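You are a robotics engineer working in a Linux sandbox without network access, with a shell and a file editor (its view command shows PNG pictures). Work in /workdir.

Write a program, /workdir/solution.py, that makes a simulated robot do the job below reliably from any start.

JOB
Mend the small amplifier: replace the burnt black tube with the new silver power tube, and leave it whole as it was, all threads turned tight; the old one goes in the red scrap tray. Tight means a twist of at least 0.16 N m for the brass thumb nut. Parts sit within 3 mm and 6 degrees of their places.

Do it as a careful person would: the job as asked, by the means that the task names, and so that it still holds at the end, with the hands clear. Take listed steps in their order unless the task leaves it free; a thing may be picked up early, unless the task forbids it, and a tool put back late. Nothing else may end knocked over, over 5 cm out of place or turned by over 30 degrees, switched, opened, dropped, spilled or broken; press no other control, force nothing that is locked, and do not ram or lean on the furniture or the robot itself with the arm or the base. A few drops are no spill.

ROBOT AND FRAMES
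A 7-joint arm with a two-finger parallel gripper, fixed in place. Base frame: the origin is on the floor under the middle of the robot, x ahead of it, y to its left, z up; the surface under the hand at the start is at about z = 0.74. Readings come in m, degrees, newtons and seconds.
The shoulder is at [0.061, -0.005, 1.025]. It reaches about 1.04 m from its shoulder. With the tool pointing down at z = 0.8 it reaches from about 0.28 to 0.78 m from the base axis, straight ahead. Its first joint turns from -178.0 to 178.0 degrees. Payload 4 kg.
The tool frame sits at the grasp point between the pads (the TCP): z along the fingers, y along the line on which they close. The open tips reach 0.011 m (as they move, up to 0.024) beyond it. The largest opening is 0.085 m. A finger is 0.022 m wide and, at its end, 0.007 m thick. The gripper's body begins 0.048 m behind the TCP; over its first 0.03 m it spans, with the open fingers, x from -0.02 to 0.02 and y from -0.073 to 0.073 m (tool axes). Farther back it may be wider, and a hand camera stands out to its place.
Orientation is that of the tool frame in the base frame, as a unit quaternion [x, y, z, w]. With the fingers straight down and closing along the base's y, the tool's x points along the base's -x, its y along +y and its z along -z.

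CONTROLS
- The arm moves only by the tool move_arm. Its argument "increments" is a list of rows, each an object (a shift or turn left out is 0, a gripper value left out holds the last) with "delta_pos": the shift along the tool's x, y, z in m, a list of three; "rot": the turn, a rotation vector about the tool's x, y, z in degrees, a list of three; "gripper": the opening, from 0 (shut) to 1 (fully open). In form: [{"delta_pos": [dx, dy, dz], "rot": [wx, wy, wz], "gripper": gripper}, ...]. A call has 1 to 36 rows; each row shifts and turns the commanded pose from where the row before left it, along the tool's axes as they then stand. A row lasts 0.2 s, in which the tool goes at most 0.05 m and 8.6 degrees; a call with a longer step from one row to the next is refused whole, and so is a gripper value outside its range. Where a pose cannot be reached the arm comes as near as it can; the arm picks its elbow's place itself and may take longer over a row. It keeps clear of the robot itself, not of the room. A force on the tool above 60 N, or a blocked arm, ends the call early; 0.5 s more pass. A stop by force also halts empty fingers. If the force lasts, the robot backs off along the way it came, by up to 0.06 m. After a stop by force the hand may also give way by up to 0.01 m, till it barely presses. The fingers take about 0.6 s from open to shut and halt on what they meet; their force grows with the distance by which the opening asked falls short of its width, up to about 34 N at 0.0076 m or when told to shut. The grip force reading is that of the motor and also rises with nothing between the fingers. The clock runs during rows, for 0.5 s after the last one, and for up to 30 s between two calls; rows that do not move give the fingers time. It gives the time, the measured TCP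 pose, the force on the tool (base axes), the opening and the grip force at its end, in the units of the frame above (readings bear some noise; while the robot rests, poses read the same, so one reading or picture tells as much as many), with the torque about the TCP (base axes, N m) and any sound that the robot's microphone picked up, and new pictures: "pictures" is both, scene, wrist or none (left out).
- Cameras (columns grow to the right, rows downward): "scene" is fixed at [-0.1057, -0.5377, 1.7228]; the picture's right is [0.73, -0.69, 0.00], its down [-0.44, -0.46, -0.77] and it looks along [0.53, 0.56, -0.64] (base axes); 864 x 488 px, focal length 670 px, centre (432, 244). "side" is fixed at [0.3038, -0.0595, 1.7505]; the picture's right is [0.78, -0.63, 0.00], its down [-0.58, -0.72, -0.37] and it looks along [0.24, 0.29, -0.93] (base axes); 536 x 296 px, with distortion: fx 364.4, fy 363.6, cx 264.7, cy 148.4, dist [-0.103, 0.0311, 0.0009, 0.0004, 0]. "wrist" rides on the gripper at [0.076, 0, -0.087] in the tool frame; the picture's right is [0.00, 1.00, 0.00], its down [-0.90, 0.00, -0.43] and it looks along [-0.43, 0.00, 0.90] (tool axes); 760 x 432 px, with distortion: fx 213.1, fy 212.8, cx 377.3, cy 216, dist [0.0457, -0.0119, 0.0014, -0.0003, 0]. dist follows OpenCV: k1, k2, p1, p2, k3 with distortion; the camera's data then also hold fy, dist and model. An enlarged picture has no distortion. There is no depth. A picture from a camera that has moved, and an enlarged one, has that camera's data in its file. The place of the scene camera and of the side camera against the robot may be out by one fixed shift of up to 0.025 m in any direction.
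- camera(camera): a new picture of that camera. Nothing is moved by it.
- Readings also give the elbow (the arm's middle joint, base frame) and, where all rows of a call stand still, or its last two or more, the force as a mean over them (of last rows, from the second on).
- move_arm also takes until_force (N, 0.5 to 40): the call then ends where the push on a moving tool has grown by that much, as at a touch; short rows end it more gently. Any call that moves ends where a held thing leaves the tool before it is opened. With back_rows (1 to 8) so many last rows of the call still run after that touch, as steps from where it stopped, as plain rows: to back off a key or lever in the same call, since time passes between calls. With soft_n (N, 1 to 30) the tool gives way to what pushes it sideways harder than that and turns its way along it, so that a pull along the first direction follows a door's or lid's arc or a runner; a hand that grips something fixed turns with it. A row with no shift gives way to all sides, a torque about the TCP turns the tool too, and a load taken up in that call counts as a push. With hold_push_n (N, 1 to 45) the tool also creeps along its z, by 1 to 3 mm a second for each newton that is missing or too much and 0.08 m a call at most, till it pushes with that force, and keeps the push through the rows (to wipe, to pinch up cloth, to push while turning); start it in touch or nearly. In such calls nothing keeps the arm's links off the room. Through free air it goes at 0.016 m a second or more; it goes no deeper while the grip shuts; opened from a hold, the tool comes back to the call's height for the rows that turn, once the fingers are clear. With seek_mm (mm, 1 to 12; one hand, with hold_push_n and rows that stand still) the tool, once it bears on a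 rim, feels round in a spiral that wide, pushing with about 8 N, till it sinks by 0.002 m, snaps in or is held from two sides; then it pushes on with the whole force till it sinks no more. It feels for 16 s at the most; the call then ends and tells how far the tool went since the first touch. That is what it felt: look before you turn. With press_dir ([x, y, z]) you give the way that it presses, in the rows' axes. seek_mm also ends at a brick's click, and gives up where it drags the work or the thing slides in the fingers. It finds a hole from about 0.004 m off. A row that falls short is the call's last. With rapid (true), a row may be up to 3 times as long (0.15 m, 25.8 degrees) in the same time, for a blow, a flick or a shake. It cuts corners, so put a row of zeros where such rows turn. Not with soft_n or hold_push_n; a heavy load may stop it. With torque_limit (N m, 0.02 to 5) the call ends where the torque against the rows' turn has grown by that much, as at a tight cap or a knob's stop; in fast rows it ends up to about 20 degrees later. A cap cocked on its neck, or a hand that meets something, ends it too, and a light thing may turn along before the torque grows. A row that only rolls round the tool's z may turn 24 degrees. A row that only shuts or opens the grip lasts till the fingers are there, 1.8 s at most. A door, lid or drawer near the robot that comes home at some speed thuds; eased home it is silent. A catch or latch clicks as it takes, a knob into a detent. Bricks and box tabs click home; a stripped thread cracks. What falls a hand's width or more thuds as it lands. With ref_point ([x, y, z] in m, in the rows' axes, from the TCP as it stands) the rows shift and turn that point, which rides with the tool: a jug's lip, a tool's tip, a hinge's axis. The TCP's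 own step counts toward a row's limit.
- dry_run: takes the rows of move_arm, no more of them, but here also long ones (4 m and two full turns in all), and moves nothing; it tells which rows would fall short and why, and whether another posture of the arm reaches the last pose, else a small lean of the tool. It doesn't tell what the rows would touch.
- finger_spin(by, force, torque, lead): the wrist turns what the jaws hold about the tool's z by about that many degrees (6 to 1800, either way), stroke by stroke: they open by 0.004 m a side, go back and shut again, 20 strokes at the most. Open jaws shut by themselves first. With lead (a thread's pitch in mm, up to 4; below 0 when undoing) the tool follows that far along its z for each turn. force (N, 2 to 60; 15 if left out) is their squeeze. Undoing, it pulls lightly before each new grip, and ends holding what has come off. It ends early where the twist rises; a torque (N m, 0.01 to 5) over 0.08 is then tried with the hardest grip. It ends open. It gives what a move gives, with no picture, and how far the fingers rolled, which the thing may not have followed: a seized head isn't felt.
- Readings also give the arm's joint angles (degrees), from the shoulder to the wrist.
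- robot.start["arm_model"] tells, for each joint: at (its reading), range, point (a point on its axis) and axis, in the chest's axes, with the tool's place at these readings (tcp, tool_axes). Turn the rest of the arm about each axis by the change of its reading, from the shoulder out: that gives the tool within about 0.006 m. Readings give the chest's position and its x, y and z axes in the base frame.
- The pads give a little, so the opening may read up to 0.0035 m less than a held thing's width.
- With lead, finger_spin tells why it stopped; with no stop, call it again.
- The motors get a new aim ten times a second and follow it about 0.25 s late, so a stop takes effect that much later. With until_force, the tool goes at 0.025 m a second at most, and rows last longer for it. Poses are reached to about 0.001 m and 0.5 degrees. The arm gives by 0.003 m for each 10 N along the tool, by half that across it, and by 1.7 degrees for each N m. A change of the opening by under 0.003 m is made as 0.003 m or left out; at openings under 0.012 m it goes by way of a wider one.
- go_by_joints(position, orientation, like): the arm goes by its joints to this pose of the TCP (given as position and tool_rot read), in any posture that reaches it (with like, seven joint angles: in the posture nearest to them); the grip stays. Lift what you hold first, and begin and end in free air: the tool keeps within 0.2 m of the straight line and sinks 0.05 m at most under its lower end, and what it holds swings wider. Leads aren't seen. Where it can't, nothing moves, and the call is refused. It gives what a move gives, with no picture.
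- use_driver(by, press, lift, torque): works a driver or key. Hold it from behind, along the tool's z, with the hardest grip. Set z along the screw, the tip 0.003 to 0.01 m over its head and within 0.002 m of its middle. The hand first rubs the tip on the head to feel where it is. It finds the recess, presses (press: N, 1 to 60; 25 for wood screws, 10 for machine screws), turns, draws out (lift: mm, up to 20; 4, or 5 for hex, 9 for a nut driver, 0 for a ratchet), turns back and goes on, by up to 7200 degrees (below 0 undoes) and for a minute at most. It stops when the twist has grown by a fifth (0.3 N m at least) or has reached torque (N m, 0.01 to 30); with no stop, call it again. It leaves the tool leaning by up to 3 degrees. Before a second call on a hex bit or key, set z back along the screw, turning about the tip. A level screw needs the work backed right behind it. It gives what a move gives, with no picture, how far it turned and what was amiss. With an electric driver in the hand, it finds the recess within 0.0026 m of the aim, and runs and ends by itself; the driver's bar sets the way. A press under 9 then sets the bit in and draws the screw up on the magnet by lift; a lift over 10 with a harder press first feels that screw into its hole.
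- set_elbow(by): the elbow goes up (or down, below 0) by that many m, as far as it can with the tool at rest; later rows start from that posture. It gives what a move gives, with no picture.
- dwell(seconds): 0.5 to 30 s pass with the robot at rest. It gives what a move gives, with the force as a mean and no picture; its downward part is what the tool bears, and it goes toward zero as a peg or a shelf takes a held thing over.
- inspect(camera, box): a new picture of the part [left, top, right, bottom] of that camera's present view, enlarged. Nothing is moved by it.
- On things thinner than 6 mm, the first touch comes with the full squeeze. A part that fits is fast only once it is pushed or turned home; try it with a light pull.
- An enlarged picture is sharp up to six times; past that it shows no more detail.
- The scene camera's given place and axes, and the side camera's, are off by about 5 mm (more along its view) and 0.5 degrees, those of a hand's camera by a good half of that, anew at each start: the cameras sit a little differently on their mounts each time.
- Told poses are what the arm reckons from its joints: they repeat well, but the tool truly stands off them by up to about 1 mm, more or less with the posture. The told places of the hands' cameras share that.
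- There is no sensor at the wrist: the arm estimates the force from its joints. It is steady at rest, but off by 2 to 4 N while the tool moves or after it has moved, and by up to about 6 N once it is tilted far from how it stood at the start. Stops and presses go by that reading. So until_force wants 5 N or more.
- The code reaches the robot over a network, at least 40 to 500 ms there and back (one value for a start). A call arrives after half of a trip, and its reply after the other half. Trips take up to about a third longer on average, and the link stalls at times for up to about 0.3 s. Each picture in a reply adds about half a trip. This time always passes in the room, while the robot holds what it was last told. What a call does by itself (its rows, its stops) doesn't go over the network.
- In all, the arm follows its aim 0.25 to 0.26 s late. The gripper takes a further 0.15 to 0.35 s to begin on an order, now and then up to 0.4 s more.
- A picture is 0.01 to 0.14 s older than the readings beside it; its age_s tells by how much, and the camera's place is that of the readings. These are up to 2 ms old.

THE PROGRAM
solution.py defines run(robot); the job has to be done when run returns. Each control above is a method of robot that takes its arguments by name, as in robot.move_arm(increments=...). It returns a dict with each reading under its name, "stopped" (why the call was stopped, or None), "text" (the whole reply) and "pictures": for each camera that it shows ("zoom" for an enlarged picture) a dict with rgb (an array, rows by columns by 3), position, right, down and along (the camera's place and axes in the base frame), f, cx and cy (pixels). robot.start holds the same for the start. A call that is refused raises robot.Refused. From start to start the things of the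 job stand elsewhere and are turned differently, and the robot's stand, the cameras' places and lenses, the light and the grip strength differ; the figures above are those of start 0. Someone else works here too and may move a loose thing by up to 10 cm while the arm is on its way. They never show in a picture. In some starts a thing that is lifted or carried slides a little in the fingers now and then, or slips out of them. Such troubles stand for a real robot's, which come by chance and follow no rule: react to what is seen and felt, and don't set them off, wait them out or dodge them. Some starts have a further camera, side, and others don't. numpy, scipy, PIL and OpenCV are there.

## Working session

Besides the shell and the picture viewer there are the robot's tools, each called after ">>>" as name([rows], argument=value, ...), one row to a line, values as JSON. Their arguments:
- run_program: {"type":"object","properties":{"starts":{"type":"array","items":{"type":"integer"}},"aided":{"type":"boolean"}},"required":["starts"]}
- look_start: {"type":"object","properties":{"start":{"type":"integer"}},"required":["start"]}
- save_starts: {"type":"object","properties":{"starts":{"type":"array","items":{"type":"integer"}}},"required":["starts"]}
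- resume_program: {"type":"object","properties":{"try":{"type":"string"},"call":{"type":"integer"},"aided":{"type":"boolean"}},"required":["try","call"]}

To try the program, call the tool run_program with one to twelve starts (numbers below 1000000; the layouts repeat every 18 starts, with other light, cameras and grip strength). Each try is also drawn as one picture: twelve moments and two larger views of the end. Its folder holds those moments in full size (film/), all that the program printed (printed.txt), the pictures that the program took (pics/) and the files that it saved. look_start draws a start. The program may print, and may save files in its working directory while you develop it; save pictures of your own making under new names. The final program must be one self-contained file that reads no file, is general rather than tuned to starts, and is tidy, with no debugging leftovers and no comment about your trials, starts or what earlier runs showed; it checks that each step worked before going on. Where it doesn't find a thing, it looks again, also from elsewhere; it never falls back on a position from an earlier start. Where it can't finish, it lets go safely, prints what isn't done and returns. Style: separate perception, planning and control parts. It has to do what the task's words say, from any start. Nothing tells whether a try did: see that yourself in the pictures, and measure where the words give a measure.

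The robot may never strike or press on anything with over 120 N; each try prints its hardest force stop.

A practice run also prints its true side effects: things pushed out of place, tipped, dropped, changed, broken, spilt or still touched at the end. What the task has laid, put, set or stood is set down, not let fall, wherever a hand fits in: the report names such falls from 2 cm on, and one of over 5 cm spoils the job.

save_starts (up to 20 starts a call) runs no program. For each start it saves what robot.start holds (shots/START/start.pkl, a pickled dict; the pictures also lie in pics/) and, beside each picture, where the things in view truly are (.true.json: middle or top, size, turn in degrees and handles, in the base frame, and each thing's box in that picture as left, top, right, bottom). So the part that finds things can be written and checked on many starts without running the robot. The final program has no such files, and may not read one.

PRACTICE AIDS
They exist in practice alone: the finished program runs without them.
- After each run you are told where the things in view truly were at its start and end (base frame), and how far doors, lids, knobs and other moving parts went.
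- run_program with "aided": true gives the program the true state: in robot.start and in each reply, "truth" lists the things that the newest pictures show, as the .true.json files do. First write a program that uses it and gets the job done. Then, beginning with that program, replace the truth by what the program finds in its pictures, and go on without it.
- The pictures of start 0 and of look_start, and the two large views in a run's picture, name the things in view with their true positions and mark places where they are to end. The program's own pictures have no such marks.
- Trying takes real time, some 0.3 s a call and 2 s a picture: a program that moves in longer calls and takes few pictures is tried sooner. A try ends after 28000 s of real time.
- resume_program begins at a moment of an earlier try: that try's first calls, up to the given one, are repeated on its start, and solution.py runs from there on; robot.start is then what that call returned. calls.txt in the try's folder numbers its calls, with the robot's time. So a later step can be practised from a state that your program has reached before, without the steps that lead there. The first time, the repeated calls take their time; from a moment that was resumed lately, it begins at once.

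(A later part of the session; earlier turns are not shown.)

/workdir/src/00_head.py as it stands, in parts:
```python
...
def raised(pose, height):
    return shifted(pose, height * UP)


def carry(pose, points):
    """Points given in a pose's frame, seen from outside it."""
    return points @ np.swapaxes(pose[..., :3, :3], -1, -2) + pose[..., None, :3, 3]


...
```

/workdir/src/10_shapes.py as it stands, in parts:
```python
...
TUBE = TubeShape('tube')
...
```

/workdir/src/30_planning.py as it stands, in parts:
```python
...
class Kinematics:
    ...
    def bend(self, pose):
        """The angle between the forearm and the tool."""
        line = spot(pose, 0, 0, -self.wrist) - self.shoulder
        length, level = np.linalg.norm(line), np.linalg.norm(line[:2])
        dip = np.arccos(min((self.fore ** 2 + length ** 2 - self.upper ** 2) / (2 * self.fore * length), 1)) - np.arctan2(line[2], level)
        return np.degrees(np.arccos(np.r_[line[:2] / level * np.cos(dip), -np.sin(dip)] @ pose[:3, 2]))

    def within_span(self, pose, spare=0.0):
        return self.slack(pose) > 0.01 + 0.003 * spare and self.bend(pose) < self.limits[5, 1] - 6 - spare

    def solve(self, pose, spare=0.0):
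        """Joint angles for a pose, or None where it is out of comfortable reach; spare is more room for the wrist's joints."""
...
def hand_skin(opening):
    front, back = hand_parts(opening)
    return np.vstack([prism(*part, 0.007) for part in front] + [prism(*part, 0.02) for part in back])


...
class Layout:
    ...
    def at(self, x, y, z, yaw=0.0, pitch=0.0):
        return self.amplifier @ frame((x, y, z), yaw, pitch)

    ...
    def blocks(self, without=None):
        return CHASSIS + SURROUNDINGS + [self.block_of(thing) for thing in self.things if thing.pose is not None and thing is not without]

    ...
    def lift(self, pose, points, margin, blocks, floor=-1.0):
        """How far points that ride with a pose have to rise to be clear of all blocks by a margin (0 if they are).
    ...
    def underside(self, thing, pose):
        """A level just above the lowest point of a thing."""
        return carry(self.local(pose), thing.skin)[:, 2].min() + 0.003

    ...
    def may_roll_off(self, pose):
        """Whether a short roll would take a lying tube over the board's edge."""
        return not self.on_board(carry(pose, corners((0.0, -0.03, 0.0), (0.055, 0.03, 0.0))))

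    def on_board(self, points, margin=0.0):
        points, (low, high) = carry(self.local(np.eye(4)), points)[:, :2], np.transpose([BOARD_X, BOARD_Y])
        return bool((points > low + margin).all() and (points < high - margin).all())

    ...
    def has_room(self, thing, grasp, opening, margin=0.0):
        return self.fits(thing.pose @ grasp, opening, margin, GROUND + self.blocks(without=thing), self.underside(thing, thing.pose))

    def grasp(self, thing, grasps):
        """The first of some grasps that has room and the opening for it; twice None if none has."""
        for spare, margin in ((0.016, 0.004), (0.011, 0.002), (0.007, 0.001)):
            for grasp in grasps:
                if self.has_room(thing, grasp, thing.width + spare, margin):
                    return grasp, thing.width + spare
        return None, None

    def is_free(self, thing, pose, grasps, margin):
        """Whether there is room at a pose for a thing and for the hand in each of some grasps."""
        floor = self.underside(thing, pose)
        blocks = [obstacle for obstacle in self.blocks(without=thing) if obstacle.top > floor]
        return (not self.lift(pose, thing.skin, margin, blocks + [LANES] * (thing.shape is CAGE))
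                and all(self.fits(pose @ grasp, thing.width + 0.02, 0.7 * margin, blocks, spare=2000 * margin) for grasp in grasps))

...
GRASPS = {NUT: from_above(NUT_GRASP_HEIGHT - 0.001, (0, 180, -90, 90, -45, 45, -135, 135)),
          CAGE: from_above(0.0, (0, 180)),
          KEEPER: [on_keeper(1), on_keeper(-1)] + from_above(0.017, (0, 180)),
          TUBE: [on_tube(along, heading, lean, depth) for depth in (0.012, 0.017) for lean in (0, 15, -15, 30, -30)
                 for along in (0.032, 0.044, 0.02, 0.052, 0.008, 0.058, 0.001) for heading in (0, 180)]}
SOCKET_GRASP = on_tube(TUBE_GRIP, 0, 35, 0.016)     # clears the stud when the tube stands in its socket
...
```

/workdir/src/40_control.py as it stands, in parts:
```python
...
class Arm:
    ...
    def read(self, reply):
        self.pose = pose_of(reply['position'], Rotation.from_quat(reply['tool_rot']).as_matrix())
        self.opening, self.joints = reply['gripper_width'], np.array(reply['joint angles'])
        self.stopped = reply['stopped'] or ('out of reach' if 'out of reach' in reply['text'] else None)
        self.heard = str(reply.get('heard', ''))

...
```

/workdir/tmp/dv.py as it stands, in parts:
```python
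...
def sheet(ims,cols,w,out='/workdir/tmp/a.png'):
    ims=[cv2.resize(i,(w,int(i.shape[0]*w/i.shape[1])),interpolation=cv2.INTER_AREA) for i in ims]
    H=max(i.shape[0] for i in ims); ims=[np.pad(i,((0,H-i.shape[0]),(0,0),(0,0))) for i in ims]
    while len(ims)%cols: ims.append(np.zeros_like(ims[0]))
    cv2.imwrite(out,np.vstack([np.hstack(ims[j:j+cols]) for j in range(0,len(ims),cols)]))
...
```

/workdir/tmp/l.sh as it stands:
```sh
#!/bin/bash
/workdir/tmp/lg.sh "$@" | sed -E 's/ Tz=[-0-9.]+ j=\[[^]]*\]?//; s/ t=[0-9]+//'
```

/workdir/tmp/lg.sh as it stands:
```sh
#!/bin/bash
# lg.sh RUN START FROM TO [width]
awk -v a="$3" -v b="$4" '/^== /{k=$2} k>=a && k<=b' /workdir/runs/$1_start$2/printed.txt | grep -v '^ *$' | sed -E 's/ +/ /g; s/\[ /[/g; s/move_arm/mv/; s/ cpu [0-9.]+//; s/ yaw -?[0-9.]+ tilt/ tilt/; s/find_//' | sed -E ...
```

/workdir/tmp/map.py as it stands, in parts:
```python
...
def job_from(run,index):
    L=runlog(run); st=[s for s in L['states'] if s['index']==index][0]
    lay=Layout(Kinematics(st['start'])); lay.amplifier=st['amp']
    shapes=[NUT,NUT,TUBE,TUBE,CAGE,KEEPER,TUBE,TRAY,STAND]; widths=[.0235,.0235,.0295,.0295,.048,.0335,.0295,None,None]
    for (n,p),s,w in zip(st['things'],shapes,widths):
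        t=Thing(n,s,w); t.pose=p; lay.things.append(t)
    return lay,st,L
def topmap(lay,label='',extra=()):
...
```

>>> run_program(starts=[34,28,39,14,37,40,41,42,43,44,45,48], aided=true)

```text
start 34: the program ran to its end; ended at 906 s after 435 calls; force stops 0; side effects: none; picture: runs/020_start34/film.png
truly, at the start (base frame, m): tube cage middle [0.633, -0.025, 0.843], turned -90.0 degrees; silver power tube middle [0.472, -0.224, 0.763], turned 117.0 degrees; brass thumb nut middle [0.633, 0.033, 0.895], turned -90.0 degrees; brass thumb nut middle [0.633, -0.083, 0.895], turned -90.0 degrees; scrap top [0.633, -0.258, 0.751], turned -34.0 degrees; red scrap tray middle [0.633, -0.258, 0.762], turned -34.0 degrees
truly, at the end (base frame, m): tube cage middle [0.633, -0.026, 0.843], turned -90.0 degrees; silver power tube middle [0.633, -0.051, 0.84], turned -111.0 degrees; brass thumb nut middle [0.633, 0.033, 0.895], turned -79.0 degrees; brass thumb nut middle [0.633, -0.083, 0.895], turned -81.0 degrees; burnt black tube middle [0.628, -0.259, 0.766], turned -131.0 degrees; scrap top [0.633, -0.258, 0.751], turned -34.0 degrees; amplifier chassis middle [0.655, -0.025, 0.823], turned -90.0 degrees; blue job board middle [0.623, -0.035, 0.75], turned -90.0 degrees; red scrap tray middle [0.633, -0.258, 0.762], turned -34.0 degrees; fretboard oil bottle middle [0.608, 0.275, 0.78], turned -90.0 degrees; fret wax bottle middle [0.533, 0.275, 0.766], turned -90.0 degrees; amplifier leaflet middle [0.903, -0.035, 0.873], turned -90.0 degrees; string cleaner bottle middle [0.678, 0.275, 0.782], turned -90.0 degrees
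                                                                                                                                                                                                                                                                                                                                                                                                                                                                                                                                                                                                                                                                                                                                                                                                                                                                                                                                                                                                                                                                                                                                                                                                                                                                                                                                                                                                                                                                                                                                                                                                                                                                                                                                                                                                                                                                                                                                                                                                                                                                                                                                                                                                                                                                                                                                                                                                                                                                                                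                           
SUMMARY ['FINISHED'] ['pop@207', 'snap@238'] t 905.9 calls 435 burnt -1

start 28: the program ran to its end; ended at 903 s after 438 calls; force stops 0; side effects: none; picture: runs/020_start28/film.png
truly, at the start (base frame, m): tube cage middle [0.633, -0.025, 0.843], turned -90.0 degrees; silver power tube middle [0.525, -0.28, 0.763], turned -49.0 degrees; brass thumb nut middle [0.633, 0.033, 0.895], turned -90.0 degrees; brass thumb nut middle [0.633, -0.083, 0.895], turned -90.0 degrees; scrap top [0.483, -0.091, 0.751], turned 96.0 degrees; red scrap tray middle [0.483, -0.091, 0.762], turned 96.0 degrees
truly, at the end (base frame, m): tube cage middle [0.633, -0.023, 0.843], turned -91.0 degrees; silver power tube middle [0.633, -0.051, 0.84], turned -110.0 degrees; brass thumb nut middle [0.633, 0.033, 0.895], turned -78.0 degrees; brass thumb nut middle [0.633, -0.083, 0.895], turned -84.0 degrees; burnt black tube middle [0.485, -0.089, 0.767], turned 26.0 degrees; scrap top [0.483, -0.091, 0.751], turned 96.0 degrees; amplifier chassis middle [0.655, -0.025, 0.823], turned -90.0 degrees; red scrap tray middle [0.483, -0.091, 0.762], turned 96.0 degrees; blue job board middle [0.623, -0.035, 0.75], turned -90.0 degrees; fretboard oil bottle middle [0.608, 0.275, 0.78], turned -90.0 degrees; fret wax bottle middle [0.533, 0.275, 0.766], turned -90.0 degrees; amplifier leaflet middle [0.903, -0.035, 0.873], turned -90.0 degrees; string cleaner bottle middle [0.678, 0.275, 0.782], turned -90.0 degrees
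                                                                                                                                                                                                                                                                                                                                                                                                                                                                                                                                                                                                                                                                                                                                                                                                                                                                                                                                                                                                                                                                                                                                                                                                                                                                                                                                                                                                                                                                                                                                                                                                                                                                                                                                                                                                                                                                                                                                                                                                                                                                                                                                                                                                                                                                                                                                                                                                                                                                                                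                           
SUMMARY ['FINISHED'] ['pop@207', 'snap@240'] t 902.9 calls 438 burnt -1

start 39: the program ran to its end; ended at 877 s after 443 calls; force stops 0; side effects: none; picture: runs/020_start39/film.png
truly, at the start (base frame, m): tube cage middle [0.465, 0.359, 0.843], turned -45.0 degrees; silver power tube middle [0.435, 0.152, 0.761], turned -36.0 degrees; brass thumb nut middle [0.424, 0.4, 0.895], turned -45.0 degrees; brass thumb nut middle [0.506, 0.318, 0.895], turned -45.0 degrees; scrap top [0.656, 0.253, 0.751], turned -45.0 degrees; amplifier chassis middle [0.481, 0.375, 0.823], turned -45.0 degrees; blue job board middle [0.465, 0.345, 0.75], turned -45.0 degrees
truly, at the end (base frame, m): tube cage middle [0.465, 0.36, 0.843], turned -45.0 degrees; silver power tube middle [0.483, 0.34, 0.84], turned -31.0 degrees; brass thumb nut middle [0.424, 0.4, 0.895], turned -34.0 degrees; brass thumb nut middle [0.506, 0.318, 0.895], turned -37.0 degrees; burnt black tube middle [0.655, 0.254, 0.767], turned 88.0 degrees; scrap top [0.656, 0.253, 0.751], turned -45.0 degrees; amplifier chassis middle [0.481, 0.375, 0.823], turned -45.0 degrees; blue job board middle [0.465, 0.345, 0.75], turned -45.0 degrees; red scrap tray middle [0.656, 0.253, 0.762], turned -45.0 degrees; fretboard oil bottle middle [0.235, 0.554, 0.78], turned -45.0 degrees; fret wax bottle middle [0.182, 0.501, 0.766], turned -45.0 degrees; amplifier leaflet middle [0.663, 0.543, 0.873], turned -45.0 degrees; string cleaner bottle middle [0.285, 0.603, 0.782], turned -45.0 degrees
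                                                                                                                                                                                                                                                                                                                                                                                                                                                                                                                                                                                                                                                                                                                                                                                                                                                                                                                                                                                                                                                                                                                                                                                                                                                                                                                                                                                                                                                                                                                                                                                                                                                                                                                                                                                                                                                                                                                                                                                                                                                                                                                                                                                                                                                                                                                                                                                                                                                                                                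                           
SUMMARY ['FINISHED'] ['pop@207', 'snap@243'] t 877.1 calls 443 burnt -1

start 14: the program ran to its end; ended at 923 s after 455 calls; force stops 0; side effects: none; picture: runs/020_start14/film.png
truly, at the start (base frame, m): tube cage middle [0.501, -0.465, 0.843], turned -135.0 degrees; silver power tube middle [0.265, -0.477, 0.762], turned -4.0 degrees; brass thumb nut middle [0.542, -0.424, 0.895], turned -135.0 degrees; brass thumb nut middle [0.46, -0.506, 0.895], turned -135.0 degrees; scrap top [0.336, -0.63, 0.751], turned -125.0 degrees
truly, at the end (base frame, m): tube cage middle [0.501, -0.465, 0.843], turned -136.0 degrees; brass thumb nut middle [0.542, -0.424, 0.895], turned -122.0 degrees; brass thumb nut middle [0.46, -0.506, 0.895], turned -126.0 degrees; burnt black tube middle [0.338, -0.63, 0.766], turned -27.0 degrees; scrap top [0.336, -0.63, 0.751], turned -125.0 degrees; amplifier chassis middle [0.517, -0.481, 0.823], turned -135.0 degrees; blue job board middle [0.487, -0.465, 0.75], turned -135.0 degrees; red scrap tray middle [0.336, -0.63, 0.762], turned -125.0 degrees; fretboard oil bottle middle [0.695, -0.235, 0.78], turned -135.0 degrees; fret wax bottle middle [0.642, -0.182, 0.766], turned -135.0 degrees; amplifier leaflet middle [0.684, -0.663, 0.873], turned -135.0 degrees; string cleaner bottle middle [0.745, -0.285, 0.782], turned -135.0 degrees
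                                                                                                                                                                                                                                                                                                                                                                                                                                                                                                                                                                                                                                                                                                                                                                                                                                                                                                                                                                                                                                                                                                                                                                                                                                                                                                                                                                                                                                                                                                                                                                                                                                                                                                                                                                                                                                                                                                                                                                                                                                                                                                                                                                                                                                                                                                                                                                                                                                                                                                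   
SUMMARY ['FINISHED'] ['slide keeper bar@194', 'pop@207', 'snap@260'] t 923.2 calls 455 burnt -1

start 37: the program ran to its end; ended at 1000 s after 460 calls; force stops 0; side effects: none; picture: runs/020_start37/film.png
truly, at the start (base frame, m): tube cage middle [0.571, 0.395, 0.843], turned -45.0 degrees; silver power tube middle [0.692, 0.183, 0.763], turned -141.0 degrees; brass thumb nut middle [0.53, 0.436, 0.895], turned -45.0 degrees; brass thumb nut middle [0.612, 0.354, 0.895], turned -45.0 degrees; scrap top [0.762, 0.289, 0.751], turned -45.0 degrees
truly, at the end (base frame, m): tube cage middle [0.572, 0.397, 0.843], turned -45.0 degrees; silver power tube middle [0.59, 0.377, 0.84], turned -27.0 degrees; brass thumb nut middle [0.53, 0.436, 0.895], turned -37.0 degrees; brass thumb nut middle [0.612, 0.354, 0.895], turned -39.0 degrees; burnt black tube middle [0.762, 0.289, 0.767], turned 51.0 degrees; scrap top [0.762, 0.289, 0.751], turned -45.0 degrees; amplifier chassis middle [0.587, 0.411, 0.823], turned -45.0 degrees; blue job board middle [0.571, 0.381, 0.75], turned -45.0 degrees; red scrap tray middle [0.762, 0.289, 0.762], turned -45.0 degrees; fretboard oil bottle middle [0.341, 0.589, 0.78], turned -45.0 degrees; fret wax bottle middle [0.288, 0.536, 0.766], turned -45.0 degrees; amplifier leaflet middle [0.769, 0.579, 0.873], turned -45.0 degrees; string cleaner bottle middle [0.391, 0.639, 0.782], turned -45.0 degrees
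                                                                                                                                                                                                                                                                                                                                                                                                                                                                                                                                                                                                                                                                                                                                                                                                                                                                                                                                                                                                                                                                                                                                                                                                                                                                                                                                                                                                                                                                                                                                                                                                                                                                                                                                                                                                                                                                                                                                                                                                                                                                                                                                                                                                                                                                                                                                                                                                                                                                                                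                           
SUMMARY ['FINISHED'] ['pop@192', 'snap@243'] t 999.4 calls 460 burnt -1

start 40: the program ran to its end; ended at 903 s after 427 calls; force stops 0; side effects: none; picture: runs/020_start40/film.png
truly, at the start (base frame, m): tube cage middle [0.536, -0.43, 0.843], turned -135.0 degrees; silver power tube middle [0.441, -0.352, 0.763], turned -123.0 degrees; brass thumb nut middle [0.577, -0.389, 0.895], turned -135.0 degrees; brass thumb nut middle [0.495, -0.471, 0.895], turned -135.0 degrees; scrap top [0.349, -0.581, 0.751], turned 29.0 degrees
truly, at the end (base frame, m): tube cage middle [0.537, -0.432, 0.843], turned -135.0 degrees; silver power tube middle [0.518, -0.449, 0.84], turned -119.0 degrees; brass thumb nut middle [0.578, -0.389, 0.895], turned -118.0 degrees; brass thumb nut middle [0.496, -0.471, 0.895], turned -127.0 degrees; burnt black tube middle [0.353, -0.583, 0.767], turned -55.0 degrees; scrap top [0.35, -0.582, 0.751], turned 29.0 degrees; amplifier chassis middle [0.552, -0.446, 0.823], turned -135.0 degrees; blue job board middle [0.522, -0.43, 0.75], turned -135.0 degrees; red scrap tray middle [0.35, -0.582, 0.762], turned 29.0 degrees; fretboard oil bottle middle [0.73, -0.2, 0.78], turned -135.0 degrees; fret wax bottle middle [0.677, -0.147, 0.766], turned -135.0 degrees; amplifier leaflet middle [0.72, -0.628, 0.873], turned -135.0 degrees; string cleaner bottle middle [0.78, -0.249, 0.782], turned -135.0 degrees
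                                                                                                                                                                                                                                                                                                                                                                                                                                                                                                                                                                                                                                                                                                                                                                                                                                                                                                                                                                                                                                                                                                                                                                                                                                                                                                                                                                                                                                                                                                                                                                                                                                                                                                                                                                                                                                                                                                                                                                                                                                                                                                                                                                                                                                                                                                                                                                                                                                                                                                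                           
SUMMARY ['FINISHED'] ['pop@190', 'snap@223'] t 903.2 calls 427 burnt -1

start 41: the program ran to its end; ended at 527 s after 215 calls; force stops 0; side effects: am tube1 is still touched; picture: runs/020_start41/film.png
truly, at the start (base frame, m): tube cage middle [0.43, 0.324, 0.843], turned -45.0 degrees; silver power tube middle [0.393, 0.205, 0.763], turned 48.0 degrees; brass thumb nut middle [0.389, 0.365, 0.895], turned -45.0 degrees; brass thumb nut middle [0.471, 0.283, 0.895], turned -45.0 degrees; scrap top [0.588, 0.189, 0.751], turned -169.0 degrees; fretboard oil bottle middle [0.2, 0.518, 0.78], turned -45.0 degrees; fret wax bottle middle [0.147, 0.465, 0.766], turned -45.0 degrees; string cleaner bottle middle [0.249, 0.568, 0.782], turned -45.0 degrees; guitar polish bottle middle [0.302, 0.621, 0.79], turned -45.0 degrees; amplifier chassis middle [0.446, 0.34, 0.823], turned -45.0 degrees; black foam pad middle [0.072, 0.739, 0.851]; blue job board middle [0.43, 0.31, 0.75], turned -45.0 degrees
truly, at the end (base frame, m): tube keeper bar middle [0.336, 0.379, 0.801], turned -55.0 degrees; tube cage middle [0.218, 0.354, 0.793], turned -45.0 degrees; silver power tube middle [0.411, 0.342, 0.84], turned -45.0 degrees; silver power tube middle [0.389, 0.209, 0.772], turned 131.0 degrees; brass thumb nut middle [0.196, 0.376, 0.845], turned -31.0 degrees; brass thumb nut middle [0.238, 0.336, 0.845], turned -21.0 degrees; burnt black tube middle [0.587, 0.185, 0.766], turned -85.0 degrees; scrap top [0.588, 0.189, 0.751], turned -169.0 degrees; blue job board middle [0.43, 0.31, 0.75], turned -45.0 degrees; amplifier chassis middle [0.446, 0.34, 0.823], turned -45.0 degrees; red scrap tray middle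 [0.588, 0.189, 0.762], turned -169.0 degrees; amplifier leaflet middle [0.627, 0.508, 0.873], turned -45.0 degrees; wooden care kit middle [0.706, -0.001, 0.755], turned -45.0 degrees; string cleaner bottle middle [0.249, 0.568, 0.782], turned -45.0 degrees; guitar polish bottle middle [0.302, 0.621, 0.79], turned -45.0 degrees
                                                                                                                                                                                                                                                                                                                                                                                                                                                                                                                                                                                                                                                                                                                                                                                                                                                                                                                                                                                                                                                                                                                                                                                                                                                                                                                                                                                                                                                                                                                                                                                                                                                                                                                                                                                                                                                                                                                                                                                                                                                                                                                                                     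                                                                                                                                                   
SUMMARY ['10:there is no room on the board for the silver tube', '10:there is no room on the board for the silver tube', '10:there is no room on the board for the silver tube', '10:there is no room on the board for the silver tube', 'GAVE UP'] ['pop@190'] t 527.2 calls 215 burnt -1

start 42: the program ran to its end; ended at 941 s after 461 calls; force stops 0; side effects: none; picture: runs/020_start42/film.png
truly, at the start (base frame, m): tube cage middle [0.533, -0.125, 0.843], turned -90.0 degrees; silver power tube middle [0.365, -0.324, 0.763], turned 78.0 degrees; brass thumb nut middle [0.533, -0.067, 0.895], turned -90.0 degrees; brass thumb nut middle [0.533, -0.183, 0.895], turned -90.0 degrees; scrap top [0.593, -0.335, 0.751], turned -90.0 degrees; amplifier chassis middle [0.555, -0.125, 0.823], turned -90.0 degrees; fretboard oil bottle middle [0.508, 0.175, 0.78], turned -90.0 degrees; fret wax bottle middle [0.433, 0.175, 0.766], turned -90.0 degrees; blue job board middle [0.523, -0.135, 0.75], turned -90.0 degrees; string cleaner bottle middle [0.578, 0.175, 0.782], turned -90.0 degrees
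truly, at the end (base frame, m): tube cage middle [0.533, -0.123, 0.843], turned -91.0 degrees; silver power tube middle [0.533, -0.151, 0.84], turned -104.0 degrees; brass thumb nut middle [0.533, -0.067, 0.895], turned -118.0 degrees; brass thumb nut middle [0.533, -0.183, 0.895], turned -73.0 degrees; burnt black tube middle [0.594, -0.334, 0.767], turned 95.0 degrees; scrap top [0.593, -0.335, 0.751], turned -90.0 degrees; amplifier chassis middle [0.555, -0.125, 0.823], turned -90.0 degrees; blue job board middle [0.523, -0.135, 0.75], turned -90.0 degrees; red scrap tray middle [0.593, -0.335, 0.762], turned -90.0 degrees; fretboard oil bottle middle [0.508, 0.175, 0.78], turned -90.0 degrees; fret wax bottle middle [0.433, 0.175, 0.766], turned -90.0 degrees; amplifier leaflet middle [0.803, -0.135, 0.873], turned -90.0 degrees; string cleaner bottle middle [0.578, 0.175, 0.782], turned -90.0 degrees
                                                                                                                                                                                                                                                                                                                                                                                                                                                                                                                                                                                                                                                                                                                                                                                                                                                                                                                                                                                                                                                                                                                                                                                                                                                                                                                                                                                                                                                                                                                                     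                                                                                                                                                                                                                                                                                                                                                                                                                                                                                                                                                                                                                                                                                                                                                                                                                                                                                                                                                                                      
SUMMARY ['FINISHED'] ['pop@209', 'snap@262'] t 941.1 calls 461 burnt -1

start 43: the program ran to its end; ended at 1012 s after 439 calls; force stops 0; side effects: none; picture: runs/020_start43/film.png
truly, at the start (base frame, m): tube cage middle [0.583, -0.125, 0.843], turned -90.0 degrees; silver power tube middle [0.468, -0.174, 0.763], turned 153.0 degrees; brass thumb nut middle [0.583, -0.067, 0.895], turned -90.0 degrees; brass thumb nut middle [0.583, -0.183, 0.895], turned -90.0 degrees; scrap top [0.587, -0.298, 0.751], turned 0.0 degrees
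truly, at the end (base frame, m): tube cage middle [0.584, -0.123, 0.843], turned -90.0 degrees; silver power tube middle [0.583, -0.15, 0.84], turned -120.0 degrees; brass thumb nut middle [0.583, -0.066, 0.895], turned -99.0 degrees; brass thumb nut middle [0.583, -0.182, 0.895], turned -72.0 degrees; burnt black tube middle [0.585, -0.294, 0.766], turned 96.0 degrees; scrap top [0.587, -0.297, 0.751], turned 0.0 degrees; amplifier chassis middle [0.605, -0.124, 0.823], turned -90.0 degrees; blue job board middle [0.573, -0.134, 0.75], turned -90.0 degrees; red scrap tray middle [0.587, -0.297, 0.762], turned 0.0 degrees; fretboard oil bottle middle [0.558, 0.175, 0.78], turned -90.0 degrees; fret wax bottle middle [0.483, 0.175, 0.766], turned -90.0 degrees; amplifier leaflet middle [0.853, -0.135, 0.873], turned -90.0 degrees; string cleaner bottle middle [0.628, 0.175, 0.782], turned -90.0 degrees
                                                                                                                                                                                                                                                                                                                                                                                                                                                                                                                                                                                                                                                                                                                                                                                                                                                                                                                                                                                                                                                                                                                                                                                                                                                                                                                                                                                                                                                                                                                                           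                                                                                                                                                                                                                                                                                                                                                                                                                                                                                                                                                                                                                                                                                                                                                                                                                                                                                                                                                                               
SUMMARY ['FINISHED'] ['pop@190', 'snap@240'] t 1011.5 calls 439 burnt -1

start 44: the program ran to its end; ended at 850 s after 441 calls; force stops 0; side effects: none; picture: runs/020_start44/film.png
truly, at the start (base frame, m): tube cage middle [0.583, -0.125, 0.843], turned -90.0 degrees; silver power tube middle [0.458, -0.285, 0.763], turned 28.0 degrees; brass thumb nut middle [0.583, -0.067, 0.895], turned -90.0 degrees; brass thumb nut middle [0.583, -0.183, 0.895], turned -90.0 degrees; scrap top [0.643, -0.335, 0.751], turned -90.0 degrees
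truly, at the end (base frame, m): tube cage middle [0.583, -0.125, 0.843], turned -90.0 degrees; silver power tube middle [0.583, -0.151, 0.84], turned -120.0 degrees; brass thumb nut middle [0.583, -0.067, 0.895], turned -79.0 degrees; brass thumb nut middle [0.583, -0.183, 0.895], turned -68.0 degrees; burnt black tube middle [0.64, -0.334, 0.766], turned 173.0 degrees; scrap top [0.643, -0.335, 0.751], turned -90.0 degrees; amplifier chassis middle [0.605, -0.125, 0.823], turned -90.0 degrees; blue job board middle [0.573, -0.135, 0.75], turned -90.0 degrees; red scrap tray middle [0.643, -0.335, 0.762], turned -90.0 degrees; fretboard oil bottle middle [0.558, 0.175, 0.78], turned -90.0 degrees; fret wax bottle middle [0.483, 0.175, 0.766], turned -90.0 degrees; amplifier leaflet middle [0.853, -0.135, 0.873], turned -90.0 degrees; string cleaner bottle middle [0.628, 0.175, 0.782], turned -90.0 degrees
                                                                                                                                                                                                                                                                                                                                                                                                                                                                                                                                                                                                                                                                                                                                                                                                                                                                                                                                                                                                                                                                                                                                                                                                                                                                                                                                                                                                                                                                                                                                      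                                                                                                                                                                                                                                                                                                                                                                                                                                                                                                                                                                                                                                                                                                                                                                                                                                                                                                               
SUMMARY ['FINISHED'] ['pop@190', 'slide silver tube@216', 'snap@241', 'slide right nut@318', 'slide left nut@390'] t 849.7 calls 441 burnt -1

start 45: the program ran to its end; ended at 930 s after 435 calls; force stops 0; side effects: none; picture: runs/020_start45/film.png
truly, at the start (base frame, m): tube cage middle [0.633, 0.075, 0.843], turned -90.0 degrees; silver power tube middle [0.496, 0.055, 0.763], turned -10.0 degrees; brass thumb nut middle [0.633, 0.133, 0.895], turned -90.0 degrees; brass thumb nut middle [0.633, 0.017, 0.895], turned -90.0 degrees; scrap top [0.693, -0.135, 0.751], turned -90.0 degrees
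truly, at the end (base frame, m): tube cage middle [0.633, 0.076, 0.843], turned -90.0 degrees; silver power tube middle [0.633, 0.049, 0.84], turned -62.0 degrees; brass thumb nut middle [0.633, 0.133, 0.895], turned -100.0 degrees; brass thumb nut middle [0.633, 0.017, 0.895], turned -80.0 degrees; burnt black tube middle [0.693, -0.133, 0.767], turned 44.0 degrees; scrap top [0.693, -0.135, 0.751], turned -90.0 degrees; amplifier chassis middle [0.655, 0.075, 0.823], turned -90.0 degrees; blue job board middle [0.623, 0.065, 0.75], turned -90.0 degrees; red scrap tray middle [0.693, -0.135, 0.762], turned -90.0 degrees; fretboard oil bottle middle [0.608, 0.375, 0.78], turned -90.0 degrees; fret wax bottle middle [0.533, 0.375, 0.766], turned -90.0 degrees; amplifier leaflet middle [0.903, 0.065, 0.873], turned -90.0 degrees; string cleaner bottle middle [0.678, 0.375, 0.782], turned -90.0 degrees
                                                                                                                                                                                                                                                                                                                                                                                                                                                                                                                                                                                                                                                                                                                                                                                                                                                                                                                                                                                                                                                                                                                                                                                                                                                                                                                                                                                                                                                                                                                                             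                                                                                                                                                                                                                                                                                                                                                                                                                                                                                                                                                                                                                                                                                                                                                                                                                                                                                                                                                                              
SUMMARY ['FINISHED'] ['pop@190', 'snap@242'] t 930.3 calls 435 burnt -1

start 48: the program ran to its end; ended at 927 s after 435 calls; force stops 0; side effects: none; picture: runs/020_start48/film.png
truly, at the start (base frame, m): tube cage middle [0.533, -0.025, 0.843], turned -90.0 degrees; silver power tube middle [0.388, -0.213, 0.762], turned 124.0 degrees; brass thumb nut middle [0.533, 0.033, 0.895], turned -90.0 degrees; brass thumb nut middle [0.533, -0.083, 0.895], turned -90.0 degrees; scrap top [0.502, -0.243, 0.752], turned -136.0 degrees; fret wax bottle middle [0.433, 0.275, 0.766], turned -90.0 degrees; fretboard oil bottle middle [0.508, 0.275, 0.78], turned -90.0 degrees; string cleaner bottle middle [0.578, 0.275, 0.782], turned -90.0 degrees; black foam pad middle [0.574, 0.521, 0.851]
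truly, at the end (base frame, m): tube cage middle [0.534, -0.024, 0.843], turned -90.0 degrees; silver power tube middle [0.533, -0.051, 0.84], turned -106.0 degrees; brass thumb nut middle [0.533, 0.033, 0.895], turned -80.0 degrees; brass thumb nut middle [0.533, -0.083, 0.895], turned -85.0 degrees; burnt black tube middle [0.518, -0.256, 0.767], turned -47.0 degrees; scrap top [0.503, -0.243, 0.752], turned -136.0 degrees; amplifier chassis middle [0.556, -0.025, 0.823], turned -90.0 degrees; blue job board middle [0.523, -0.035, 0.75], turned -90.0 degrees; red scrap tray middle [0.503, -0.244, 0.763], turned -136.0 degrees; fretboard oil bottle middle [0.508, 0.275, 0.78], turned -90.0 degrees; fret wax bottle middle [0.433, 0.275, 0.766], turned -90.0 degrees; amplifier leaflet middle [0.803, -0.035, 0.873], turned -90.0 degrees; string cleaner bottle middle [0.578, 0.275, 0.782], turned -90.0 degrees
                                                                                                                                                                                                                                                                                                                                                                                                                                                                                                                                                                                                                                                                                                                                                                                                                                                                                                                                                                                                                                                                                                                                                                                                                                                                                                                                                                                                                                                                                                                                    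                                                                                                                                                                                                                                                                                                                                                                                                                                                                                                                                                                                                                                                                                                                                                                                                                                                                                                                                                                                       
SUMMARY ['FINISHED'] ['pop@207', 'snap@239'] t 926.5 calls 435 burnt -1
```

```bash
cd /workdir; cat tmp/map.py; bash tmp/l.sh 020 41 10 11 200 | head -40
```

```text
# map.py run:step ... -> top maps
exec(open('/workdir/tmp/dv.py').read())
def job_from(run,index):
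    L=runlog(run); st=[s for s in L['states'] if s['index']==index][0]
    lay=Layout(Kinematics(st['start'])); lay.amplifier=st['amp']
    shapes=[NUT,NUT,TUBE,TUBE,CAGE,KEEPER,TUBE,TRAY,STAND]; widths=[.0235,.0235,.0295,.0295,.048,.0335,.0295,None,None]
    for (n,p),s,w in zip(st['things'],shapes,widths):
        t=Thing(n,s,w); t.pose=p; lay.things.append(t)
    return lay,st,L
def topmap(lay,label='',extra=()):
    im=np.full((420,720,3),255,np.uint8)
    def px(p): return np.rint(np.c_[360-p[:,1]*1000, 190-p[:,0]*1000]).astype(np.int32)
    cv2.polylines(im,[px(np.array(oblong(BOARD_X,BOARD_Y)))],True,(255,0,0))
    for m,a,h,r,top in lay.blocks():
        if top>0.11 and m[0]>0.2: continue
        if r: cv2.circle(im,tuple(px(m[None])[0].tolist()),int(r*1000),(0,0,0))
        else: cv2.polylines(im,[px(m+(np.array(oblong((-1,1),(-1,1)))*h)@a.T)],True,(0,0,0))
    for t in lay.things:
        if t.pose is not None and t.shape is TUBE:
            cv2.circle(im,tuple(px(lay.local(t.pose)[None,:3,3])[0].tolist()),4,(0,0,255),-1)
    for pts,col in extra:
        for p in px(pts): cv2.circle(im,tuple(p.tolist()),1,col,-1)
    b=np.linalg.inv(lay.amplifier)[:2,3]; cv2.putText(im,label+f' robot {np.rint(b*1000)}',(5,15),0,0.5,(0,0,0))
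    return im
if __name__=='__main__' and len(sys.argv)>1:
    ims=[]
    for a in sys.argv[1:]:
        run,i=a.split(':'); lay,st,L=job_from(run,int(i)); ims.append(topmap(lay,a))
    sheet(ims,3,520)
== 10 fit the silver tube (after call 202)
 [203] mv 16 p=[-119.4 -57.7 68.4] h=-176.9 l=-1.7 w=46.1 F=[-0.9 0.6 0.9] 
 <204> near tube s=1.12 [-140.6 -54.5 16.1] yaw 2.4 el -1.5 moved [-1.3 4.7 0. -0. 0. -0.5] TRUE d=[-1.5 0.1 -2.8] tilt 92
 <204> near tube s=1.12 [-140.6 -54.5 16.1] yaw 2.4 el -1.5 moved [-0. -0. -0. -0. -0. 0.] TRUE d=[-1.6 0.1 -2.9] tilt 92
 [205] mv 1 p=[-120.2 -54.8 60.7] h=-177.4 l=-1.3 w=46.1 F=[0.1 0.9 1.4] 
 [206] mv 1 p=[-120.5 -53.8 59.5] h=-177.4 l=-1.3 w=46.1 F=[-0.8 0.9 1.6] 
 [207] mv 7 {9} p=[-120.5 -53.8 27.3] h=-177.4 l=-1.2 w=46.1 F=[0. 1.3 -0.4] 
 [208] mv 1 p=[-120.5 -53.7 27.4] h=-177.8 l=-1.5 w=46.1 F=[-1.8 1.2 -0.5] 
 [209] mv 1 p=[-120. -53.9 27.7] h=-177.8 l=-1.5 w=31.3 F=[-1.3 1.5 -0.3] 
 [210] mv 3 {18} p=[-119.7 -53.9 37.2] h=-177.8 l=-1.5 w=31.3 F=[-0.7 0.7 -0.7] 
 <211> in_fingers tube s=0.84 [-139.5 -54.5 25.9] yaw 1.9 el -1.5 moved [0.4 0.1 0. -0. 0. -0.3] TRUE d=[-0.4 -0.1 -2.1] tilt 92
fit the silver tube: there is no room on the board for the silver tube
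 [212] dwell 0 p=[-119.7 -54. 37. ] h=-177.8 l=-1.5 w=31.3 F=[-0.6 0.7 -0.8] 
fit the silver tube: there is no room on the board for the silver tube
 [213] dwell 0 p=[-119.7 -54. 37. ] h=-177.8 l=-1.5 w=31.3 F=[-0.5 0.6 -0.9] 
fit the silver tube: there is no room on the board for the silver tube
 [214] dwell 0 p=[-119.7 -54. 37. ] h=-177.8 l=-1.5 w=31.3 F=[-0.6 0.7 -0.9] 
fit the silver tube: there is no room on the board for the silver tube
 [215] dwell 0 p=[-119.7 -54. 37. ] h=-177.8 l=-1.5 w=31.3 F=[-0.6 0.7 -0.7] 
SUMMARY ['10:there is no room on the board for the silver tube', '10:there is no room on the board for the silver tube', '10:there is no room on the board for the silver tube', '10:there is no room on
```

View /workdir/runs/020_start41/film.png

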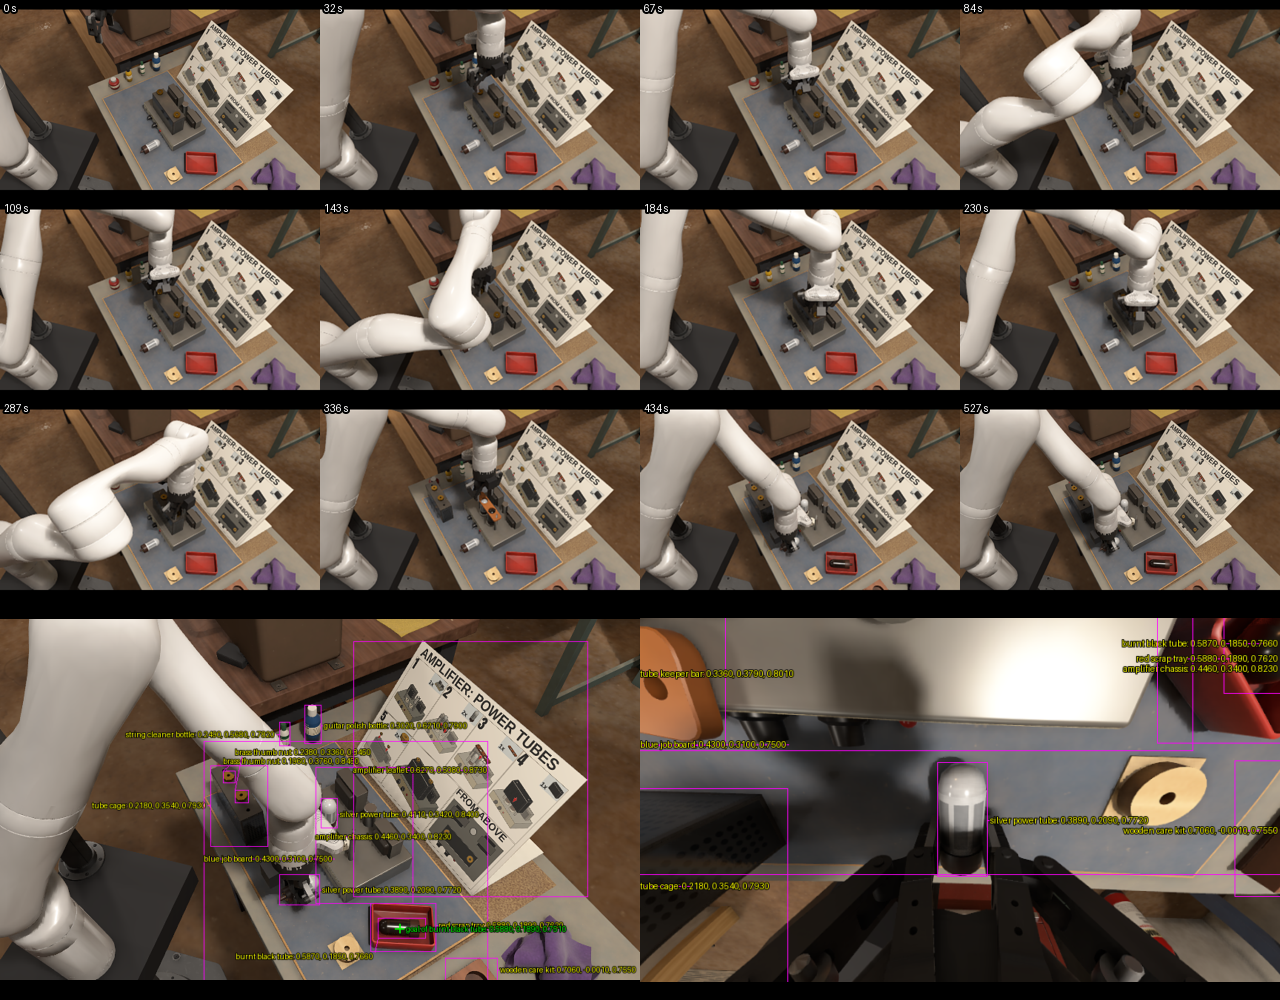

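```bash
cd /workdir; cat > tmp/t7.py <<'EOF'
sys_argv=None
import sys; sys.argv=sys.argv[:1]
exec(open('/workdir/tmp/map.py').read())
lay,st,L=job_from('020_start41',10)
new=lay.things[6]; new.pose=lay.at(-.1406,-.0545,.016,2.4)
sheet([topmap(lay,'41')],1,720)
g,o=lay.grasp(new,GRASPS[TUBE]); print([i for i,x in enumerate(GRASPS[TUBE]) if x is g],o)
print([i for i,x in enumerate(GRASPS[TUBE]) if lay.has_room(new,x,new.width+.016,.004)])
new.pose=None
import collections
for yaw in (180,-150,150,-135,135,-120,120,-90,90,-60,60,-45,45,0):
    c=collections.Counter(); ok=[]
    for x in np.arange(-.15,.16,.02):
        for y in np.arange(-.25,.26,.02):
            p=lay.at(x,y,.016,yaw)
            if not lay.on_board(carry(p,new.skin),.008): c['off']+=1; continue
            if lay.may_roll_off(p): c['roll']+=1; continue
            if not lay.is_free(new,p,[],.006): c['occ']+=1; continue
            a=lay.is_free(new,p,[g],.006); b=lay.is_free(new,p,[SOCKET_GRASP],.006)
            c[(a,b)]+=1
            if a and b: ok.append((round(x*1000),round(y*1000)))
    print(yaw,dict(c),ok)
EOF
python3 tmp/t7.py
```

```text
[1] 0.0455
[1, 5, 9, 13, 15, 17, 19, 21, 23, 25, 27, 28, 30, 32, 34, 36, 38, 40, 41, 71, 75, 79, 83, 85, 87, 89, 91, 93, 95, 97, 98, 100, 102, 104, 106, 108, 110, 111]
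180 {'off': 116, 'roll': 7, 'occ': 246, (False, False): 47} []
-150 {'off': 140, 'occ': 236, (False, False): 30, (True, False): 10} []
150 {'off': 140, (False, False): 33, 'occ': 238, (True, False): 4, (False, True): 1} []
-135 {'off': 117, 'occ': 256, (False, False): 21, (True, False): 19, (False, True): 3} []
135 {'off': 117, (False, False): 40, 'occ': 246, (True, False): 12, (False, True): 1} []
-120 {'off': 130, 'occ': 239, (False, False): 24, (True, False): 21, (False, True): 2} []
120 {'off': 130, (False, False): 26, 'occ': 244, (True, False): 16} []
-90 {'off': 86, (True, False): 29, (False, False): 37, 'occ': 245, 'roll': 19} []
90 {(True, False): 34, (False, False): 35, 'occ': 246, 'off': 86, 'roll': 15} []
-60 {'off': 130, (False, False): 24, 'occ': 239, (True, False): 23} []
60 {'occ': 245, (False, False): 13, (True, False): 28, 'off': 130} []
-45 {'off': 117, (False, False): 27, 'occ': 249, (True, False): 22, (True, True): 1} [(50, 230)]
45 {'occ': 255, (False, False): 16, (True, False): 28, 'off': 117} []
0 {'roll': 7, 'occ': 247, (True, False): 13, (False, False): 33, 'off': 116} []
```

View /workdir/tmp/a.png

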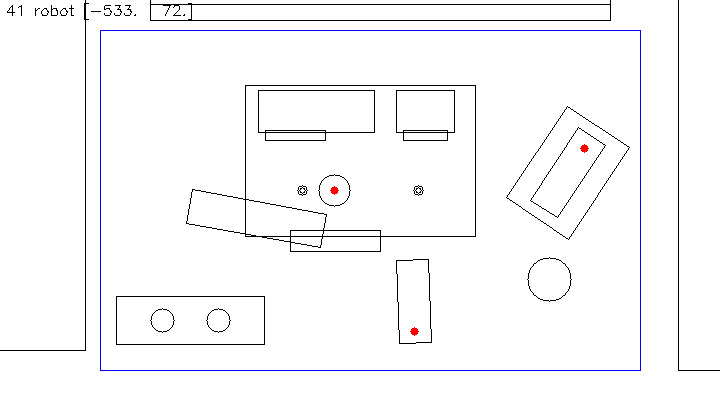

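```bash
cd /workdir; cat > tmp/t7.py <<'EOF'
import sys; sys.argv=sys.argv[:1]
exec(open('/workdir/tmp/map.py').read())
lay,st,L=job_from('020_start41',10)
new=lay.things[6]; new.pose=None
K=lay.kinematics; print(K.limits)
import collections
for yaw in (180,-150,150,-135,135,-120,120,-90,90,-60,60,-45,45,0):
    c=collections.Counter(); ok=[]
    for x in np.arange(-.15,.16,.02):
        for y in np.arange(-.25,.26,.02):
            p=lay.at(x,y,.016,yaw)
            if not lay.on_board(carry(p,new.skin),.008) or lay.may_roll_off(p) or not lay.is_free(new,p,[],.006): continue
            t=p@SOCKET_GRASP; floor=lay.underside(new,p); bl=[b for b in lay.blocks() if b.top>floor]
            if lay.lift(t,hand_skin(.05),.0042,bl): c['hit']+=1
            elif not K.within_span(raised(t,.03)) or not K.within_span(t): c['span']+=1; ok.append((round(x*1000),round(y*1000),'b',round(K.bend(t))))
            elif K.solve(t,12) is None: c['joint']+=1; j=K.solve(t,-20); ok.append((round(x*1000),round(y*1000),'j',None if j is None else j[4:].astype(int).tolist()))
            else: c['ok']+=1; ok.append((round(x*1000),round(y*1000)))
    print(yaw,dict(c),ok[:9])
EOF
python3 tmp/t7.py; grep -h -A3 "== 9 fit" runs/*_start5/printed.txt | cut -c1-150 | tail -5; grep -h "find_near tube" runs/017_start5/printed.txt | cut -c1-110 | tail
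```

```text
[[-175.  175.]
 [-126.  126.]
 [-175.  175.]
 [   2.  145.]
 [-175.  175.]
 [-117.  117.]
 [-175.  175.]]
180 {'joint': 16, 'hit': 31} [(-90, -130, 'j', None), (-90, -110, 'j', None), (-90, -90, 'j', None), (-90, -70, 'j', None), (-90, -50, 'j', None), (-90, -30, 'j', None), (-90, -10, 'j', None), (-90, 10, 'j', None), (-70, -130, 'j', None)]
-150 {'hit': 25, 'joint': 15} [(-90, -110, 'j', [-87, 34, 165]), (-90, -90, 'j', [-93, 34, 169]), (-90, -70, 'j', [-99, 34, 174]), (-90, -50, 'j', None), (-90, -30, 'j', None), (-90, -10, 'j', None), (-90, 10, 'j', None), (-90, 30, 'j', None), (-90, 50, 'j', None)]
150 {'hit': 26, 'joint': 11, 'ok': 1} [(-90, -130, 'j', None), (-90, -110, 'j', None), (-90, -90, 'j', None), (-90, -70, 'j', None), (-90, -50, 'j', None), (-90, -30, 'j', None), (-70, -130, 'j', None), (-70, -110, 'j', None), (-70, -90, 'j', None)]
-135 {'hit': 18, 'joint': 22, 'ok': 3} [(-110, -110, 'j', [-62, 39, 156]), (-110, -90, 'j', [-66, 38, 159]), (-110, -70, 'j', [-71, 37, 162]), (-110, -50, 'j', [-76, 36, 165]), (-110, -30, 'j', [-82, 35, 169]), (-110, -10, 'j', [-88, 34, 173]), (-110, 10, 'j', None), (-110, 30, 'j', None), (-110, 50, 'j', None)]
135 {'hit': 34, 'joint': 18, 'ok': 1} [(-110, -150, 'j', None), (-110, -130, 'j', None), (-110, -110, 'j', None), (-110, -90, 'j', None), (-110, -70, 'j', None), (-110, -50, 'j', None), (-110, -30, 'j', None), (-90, -150, 'j', None), (-90, -130, 'j', None)]
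-120 {'hit': 25, 'joint': 20, 'ok': 2} [(-110, -90, 'j', [-48, 45, 151]), (-110, -70, 'j', [-51, 44, 153]), (-110, -50, 'j', [-55, 42, 155]), (-110, -30, 'j', [-58, 40, 157]), (-110, -10, 'j', [-62, 39, 159]), (-110, 10, 'j', [-67, 37, 162]), (-110, 30, 'j', [-71, 36, 164]), (-110, 50, 'j', [-76, 36, 167]), (-110, 70, 'j', [-82, 35, 170])]
120 {'hit': 33, 'joint': 9} [(-110, -150, 'j', None), (-110, -130, 'j', None), (-110, -110, 'j', None), (-110, -90, 'j', None), (-110, -70, 'j', None), (-90, -130, 'j', None), (-90, -110, 'j', [105, 34, -174]), (-90, -90, 'j', [100, 34, -173]), (-90, -70, 'j', [95, 34, -171])]
-90 {'joint': 26, 'hit': 40} [(-150, -190, 'j', [-21, 72, 154]), (-150, -170, 'j', [-22, 69, 154]), (-150, -110, 'j', [-26, 62, 155]), (-150, -90, 'j', [-27, 60, 155]), (-150, -70, 'j', [-29, 58, 155]), (-150, -50, 'j', [-30, 56, 155]), (-150, -30, 'j', [-32, 54, 156]), (-150, -10, 'j', [-34, 52, 156]), (-150, 10, 'j', [-37, 50, 156])]
90 {'hit': 55, 'joint': 14} [(-150, -210, 'j', [77, 35, -161]), (-150, -190, 'j', [74, 36, -161]), (-150, -170, 'j', [71, 37, -161]), (-150, -150, 'j', [68, 37, -161]), (-150, -130, 'j', [64, 38, -161]), (-150, -110, 'j', [61, 39, -161]), (-150, -90, 'j', [58, 40, -160]), (-150, -70, 'j', [54, 41, -160]), (-130, -170, 'j', [68, 38, -157])]
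-60 {'hit': 37, 'joint': 10} [(-150, -110, 'j', [-13, 75, 163]), (-150, -90, 'j', [-14, 73, 163]), (-150, -70, 'j', [-15, 71, 162]), (-150, -50, 'j', [-17, 69, 161]), (-150, -30, 'j', [-18, 68, 161]), (-150, -10, 'j', [-19, 66, 160]), (-150, 10, 'j', [-21, 64, 159]), (-150, 30, 'j', [-22, 63, 159]), (-150, 50, 'j', [-24, 61, 158])]
60 {'hit': 35, 'joint': 6} [(-150, -170, 'j', [39, 52, -150]), (-150, -150, 'j', [37, 53, -151]), (-150, -130, 'j', [35, 54, -152]), (-150, -110, 'j', [34, 54, -153]), (-150, -90, 'j', [32, 55, -154]), (-150, -70, 'j', [30, 56, -155])]
-45 {'hit': 44, 'joint': 5, 'ok': 1} [(-150, -110, 'j', [-8, 79, 169]), (-150, -90, 'j', [-9, 77, 168]), (-150, -70, 'j', [-10, 76, 167]), (-150, -50, 'j', [-11, 74, 166]), (-150, -30, 'j', [-12, 73, 166]), (50, 230)]
45 {'hit': 41, 'joint': 3} [(-150, -130, 'j', [27, 62, -153]), (-150, -110, 'j', [26, 62, -155]), (-150, -90, 'j', [24, 63, -156])]
0 {'hit': 43, 'joint': 2, 'span': 1} [(-150, -110, 'j', [8, 79, -169]), (-150, -90, 'j', [7, 79, -171]), (10, 190, 'b', 124)]
--
== 9 fit the silver tube (after call 176)
  [177] move_arm 17  t=434 p=[-111.8  -58.1   69.3] h=-176.6 l=-0.4 w=44.7 F=[ 0.2 -0.4 -0.5] Tz=0.16 j=[ 24  31 -10 114   9  34   7]  
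    <178> find_near tube s=1.10 [-139.1  -54.2   16. ] yaw 2.3 el 0.0 moved [-0.7  4.7  0.   0.   0.  -0.8] TRUE d=[ 0.6  0.9 -1.7] yaw 133.0 tilt 92 
  [179] move_arm 1  t=436 p=[-113.8  -52.9   63.1] h=-177.8 l=0.2 w=44.7 F=[-0.9 -1.9 -1.1] Tz=0.17 j=[ 25  31  -9 116   9  32   5]  grep: runs/017_start5/printed.txt: No such file or directory
```

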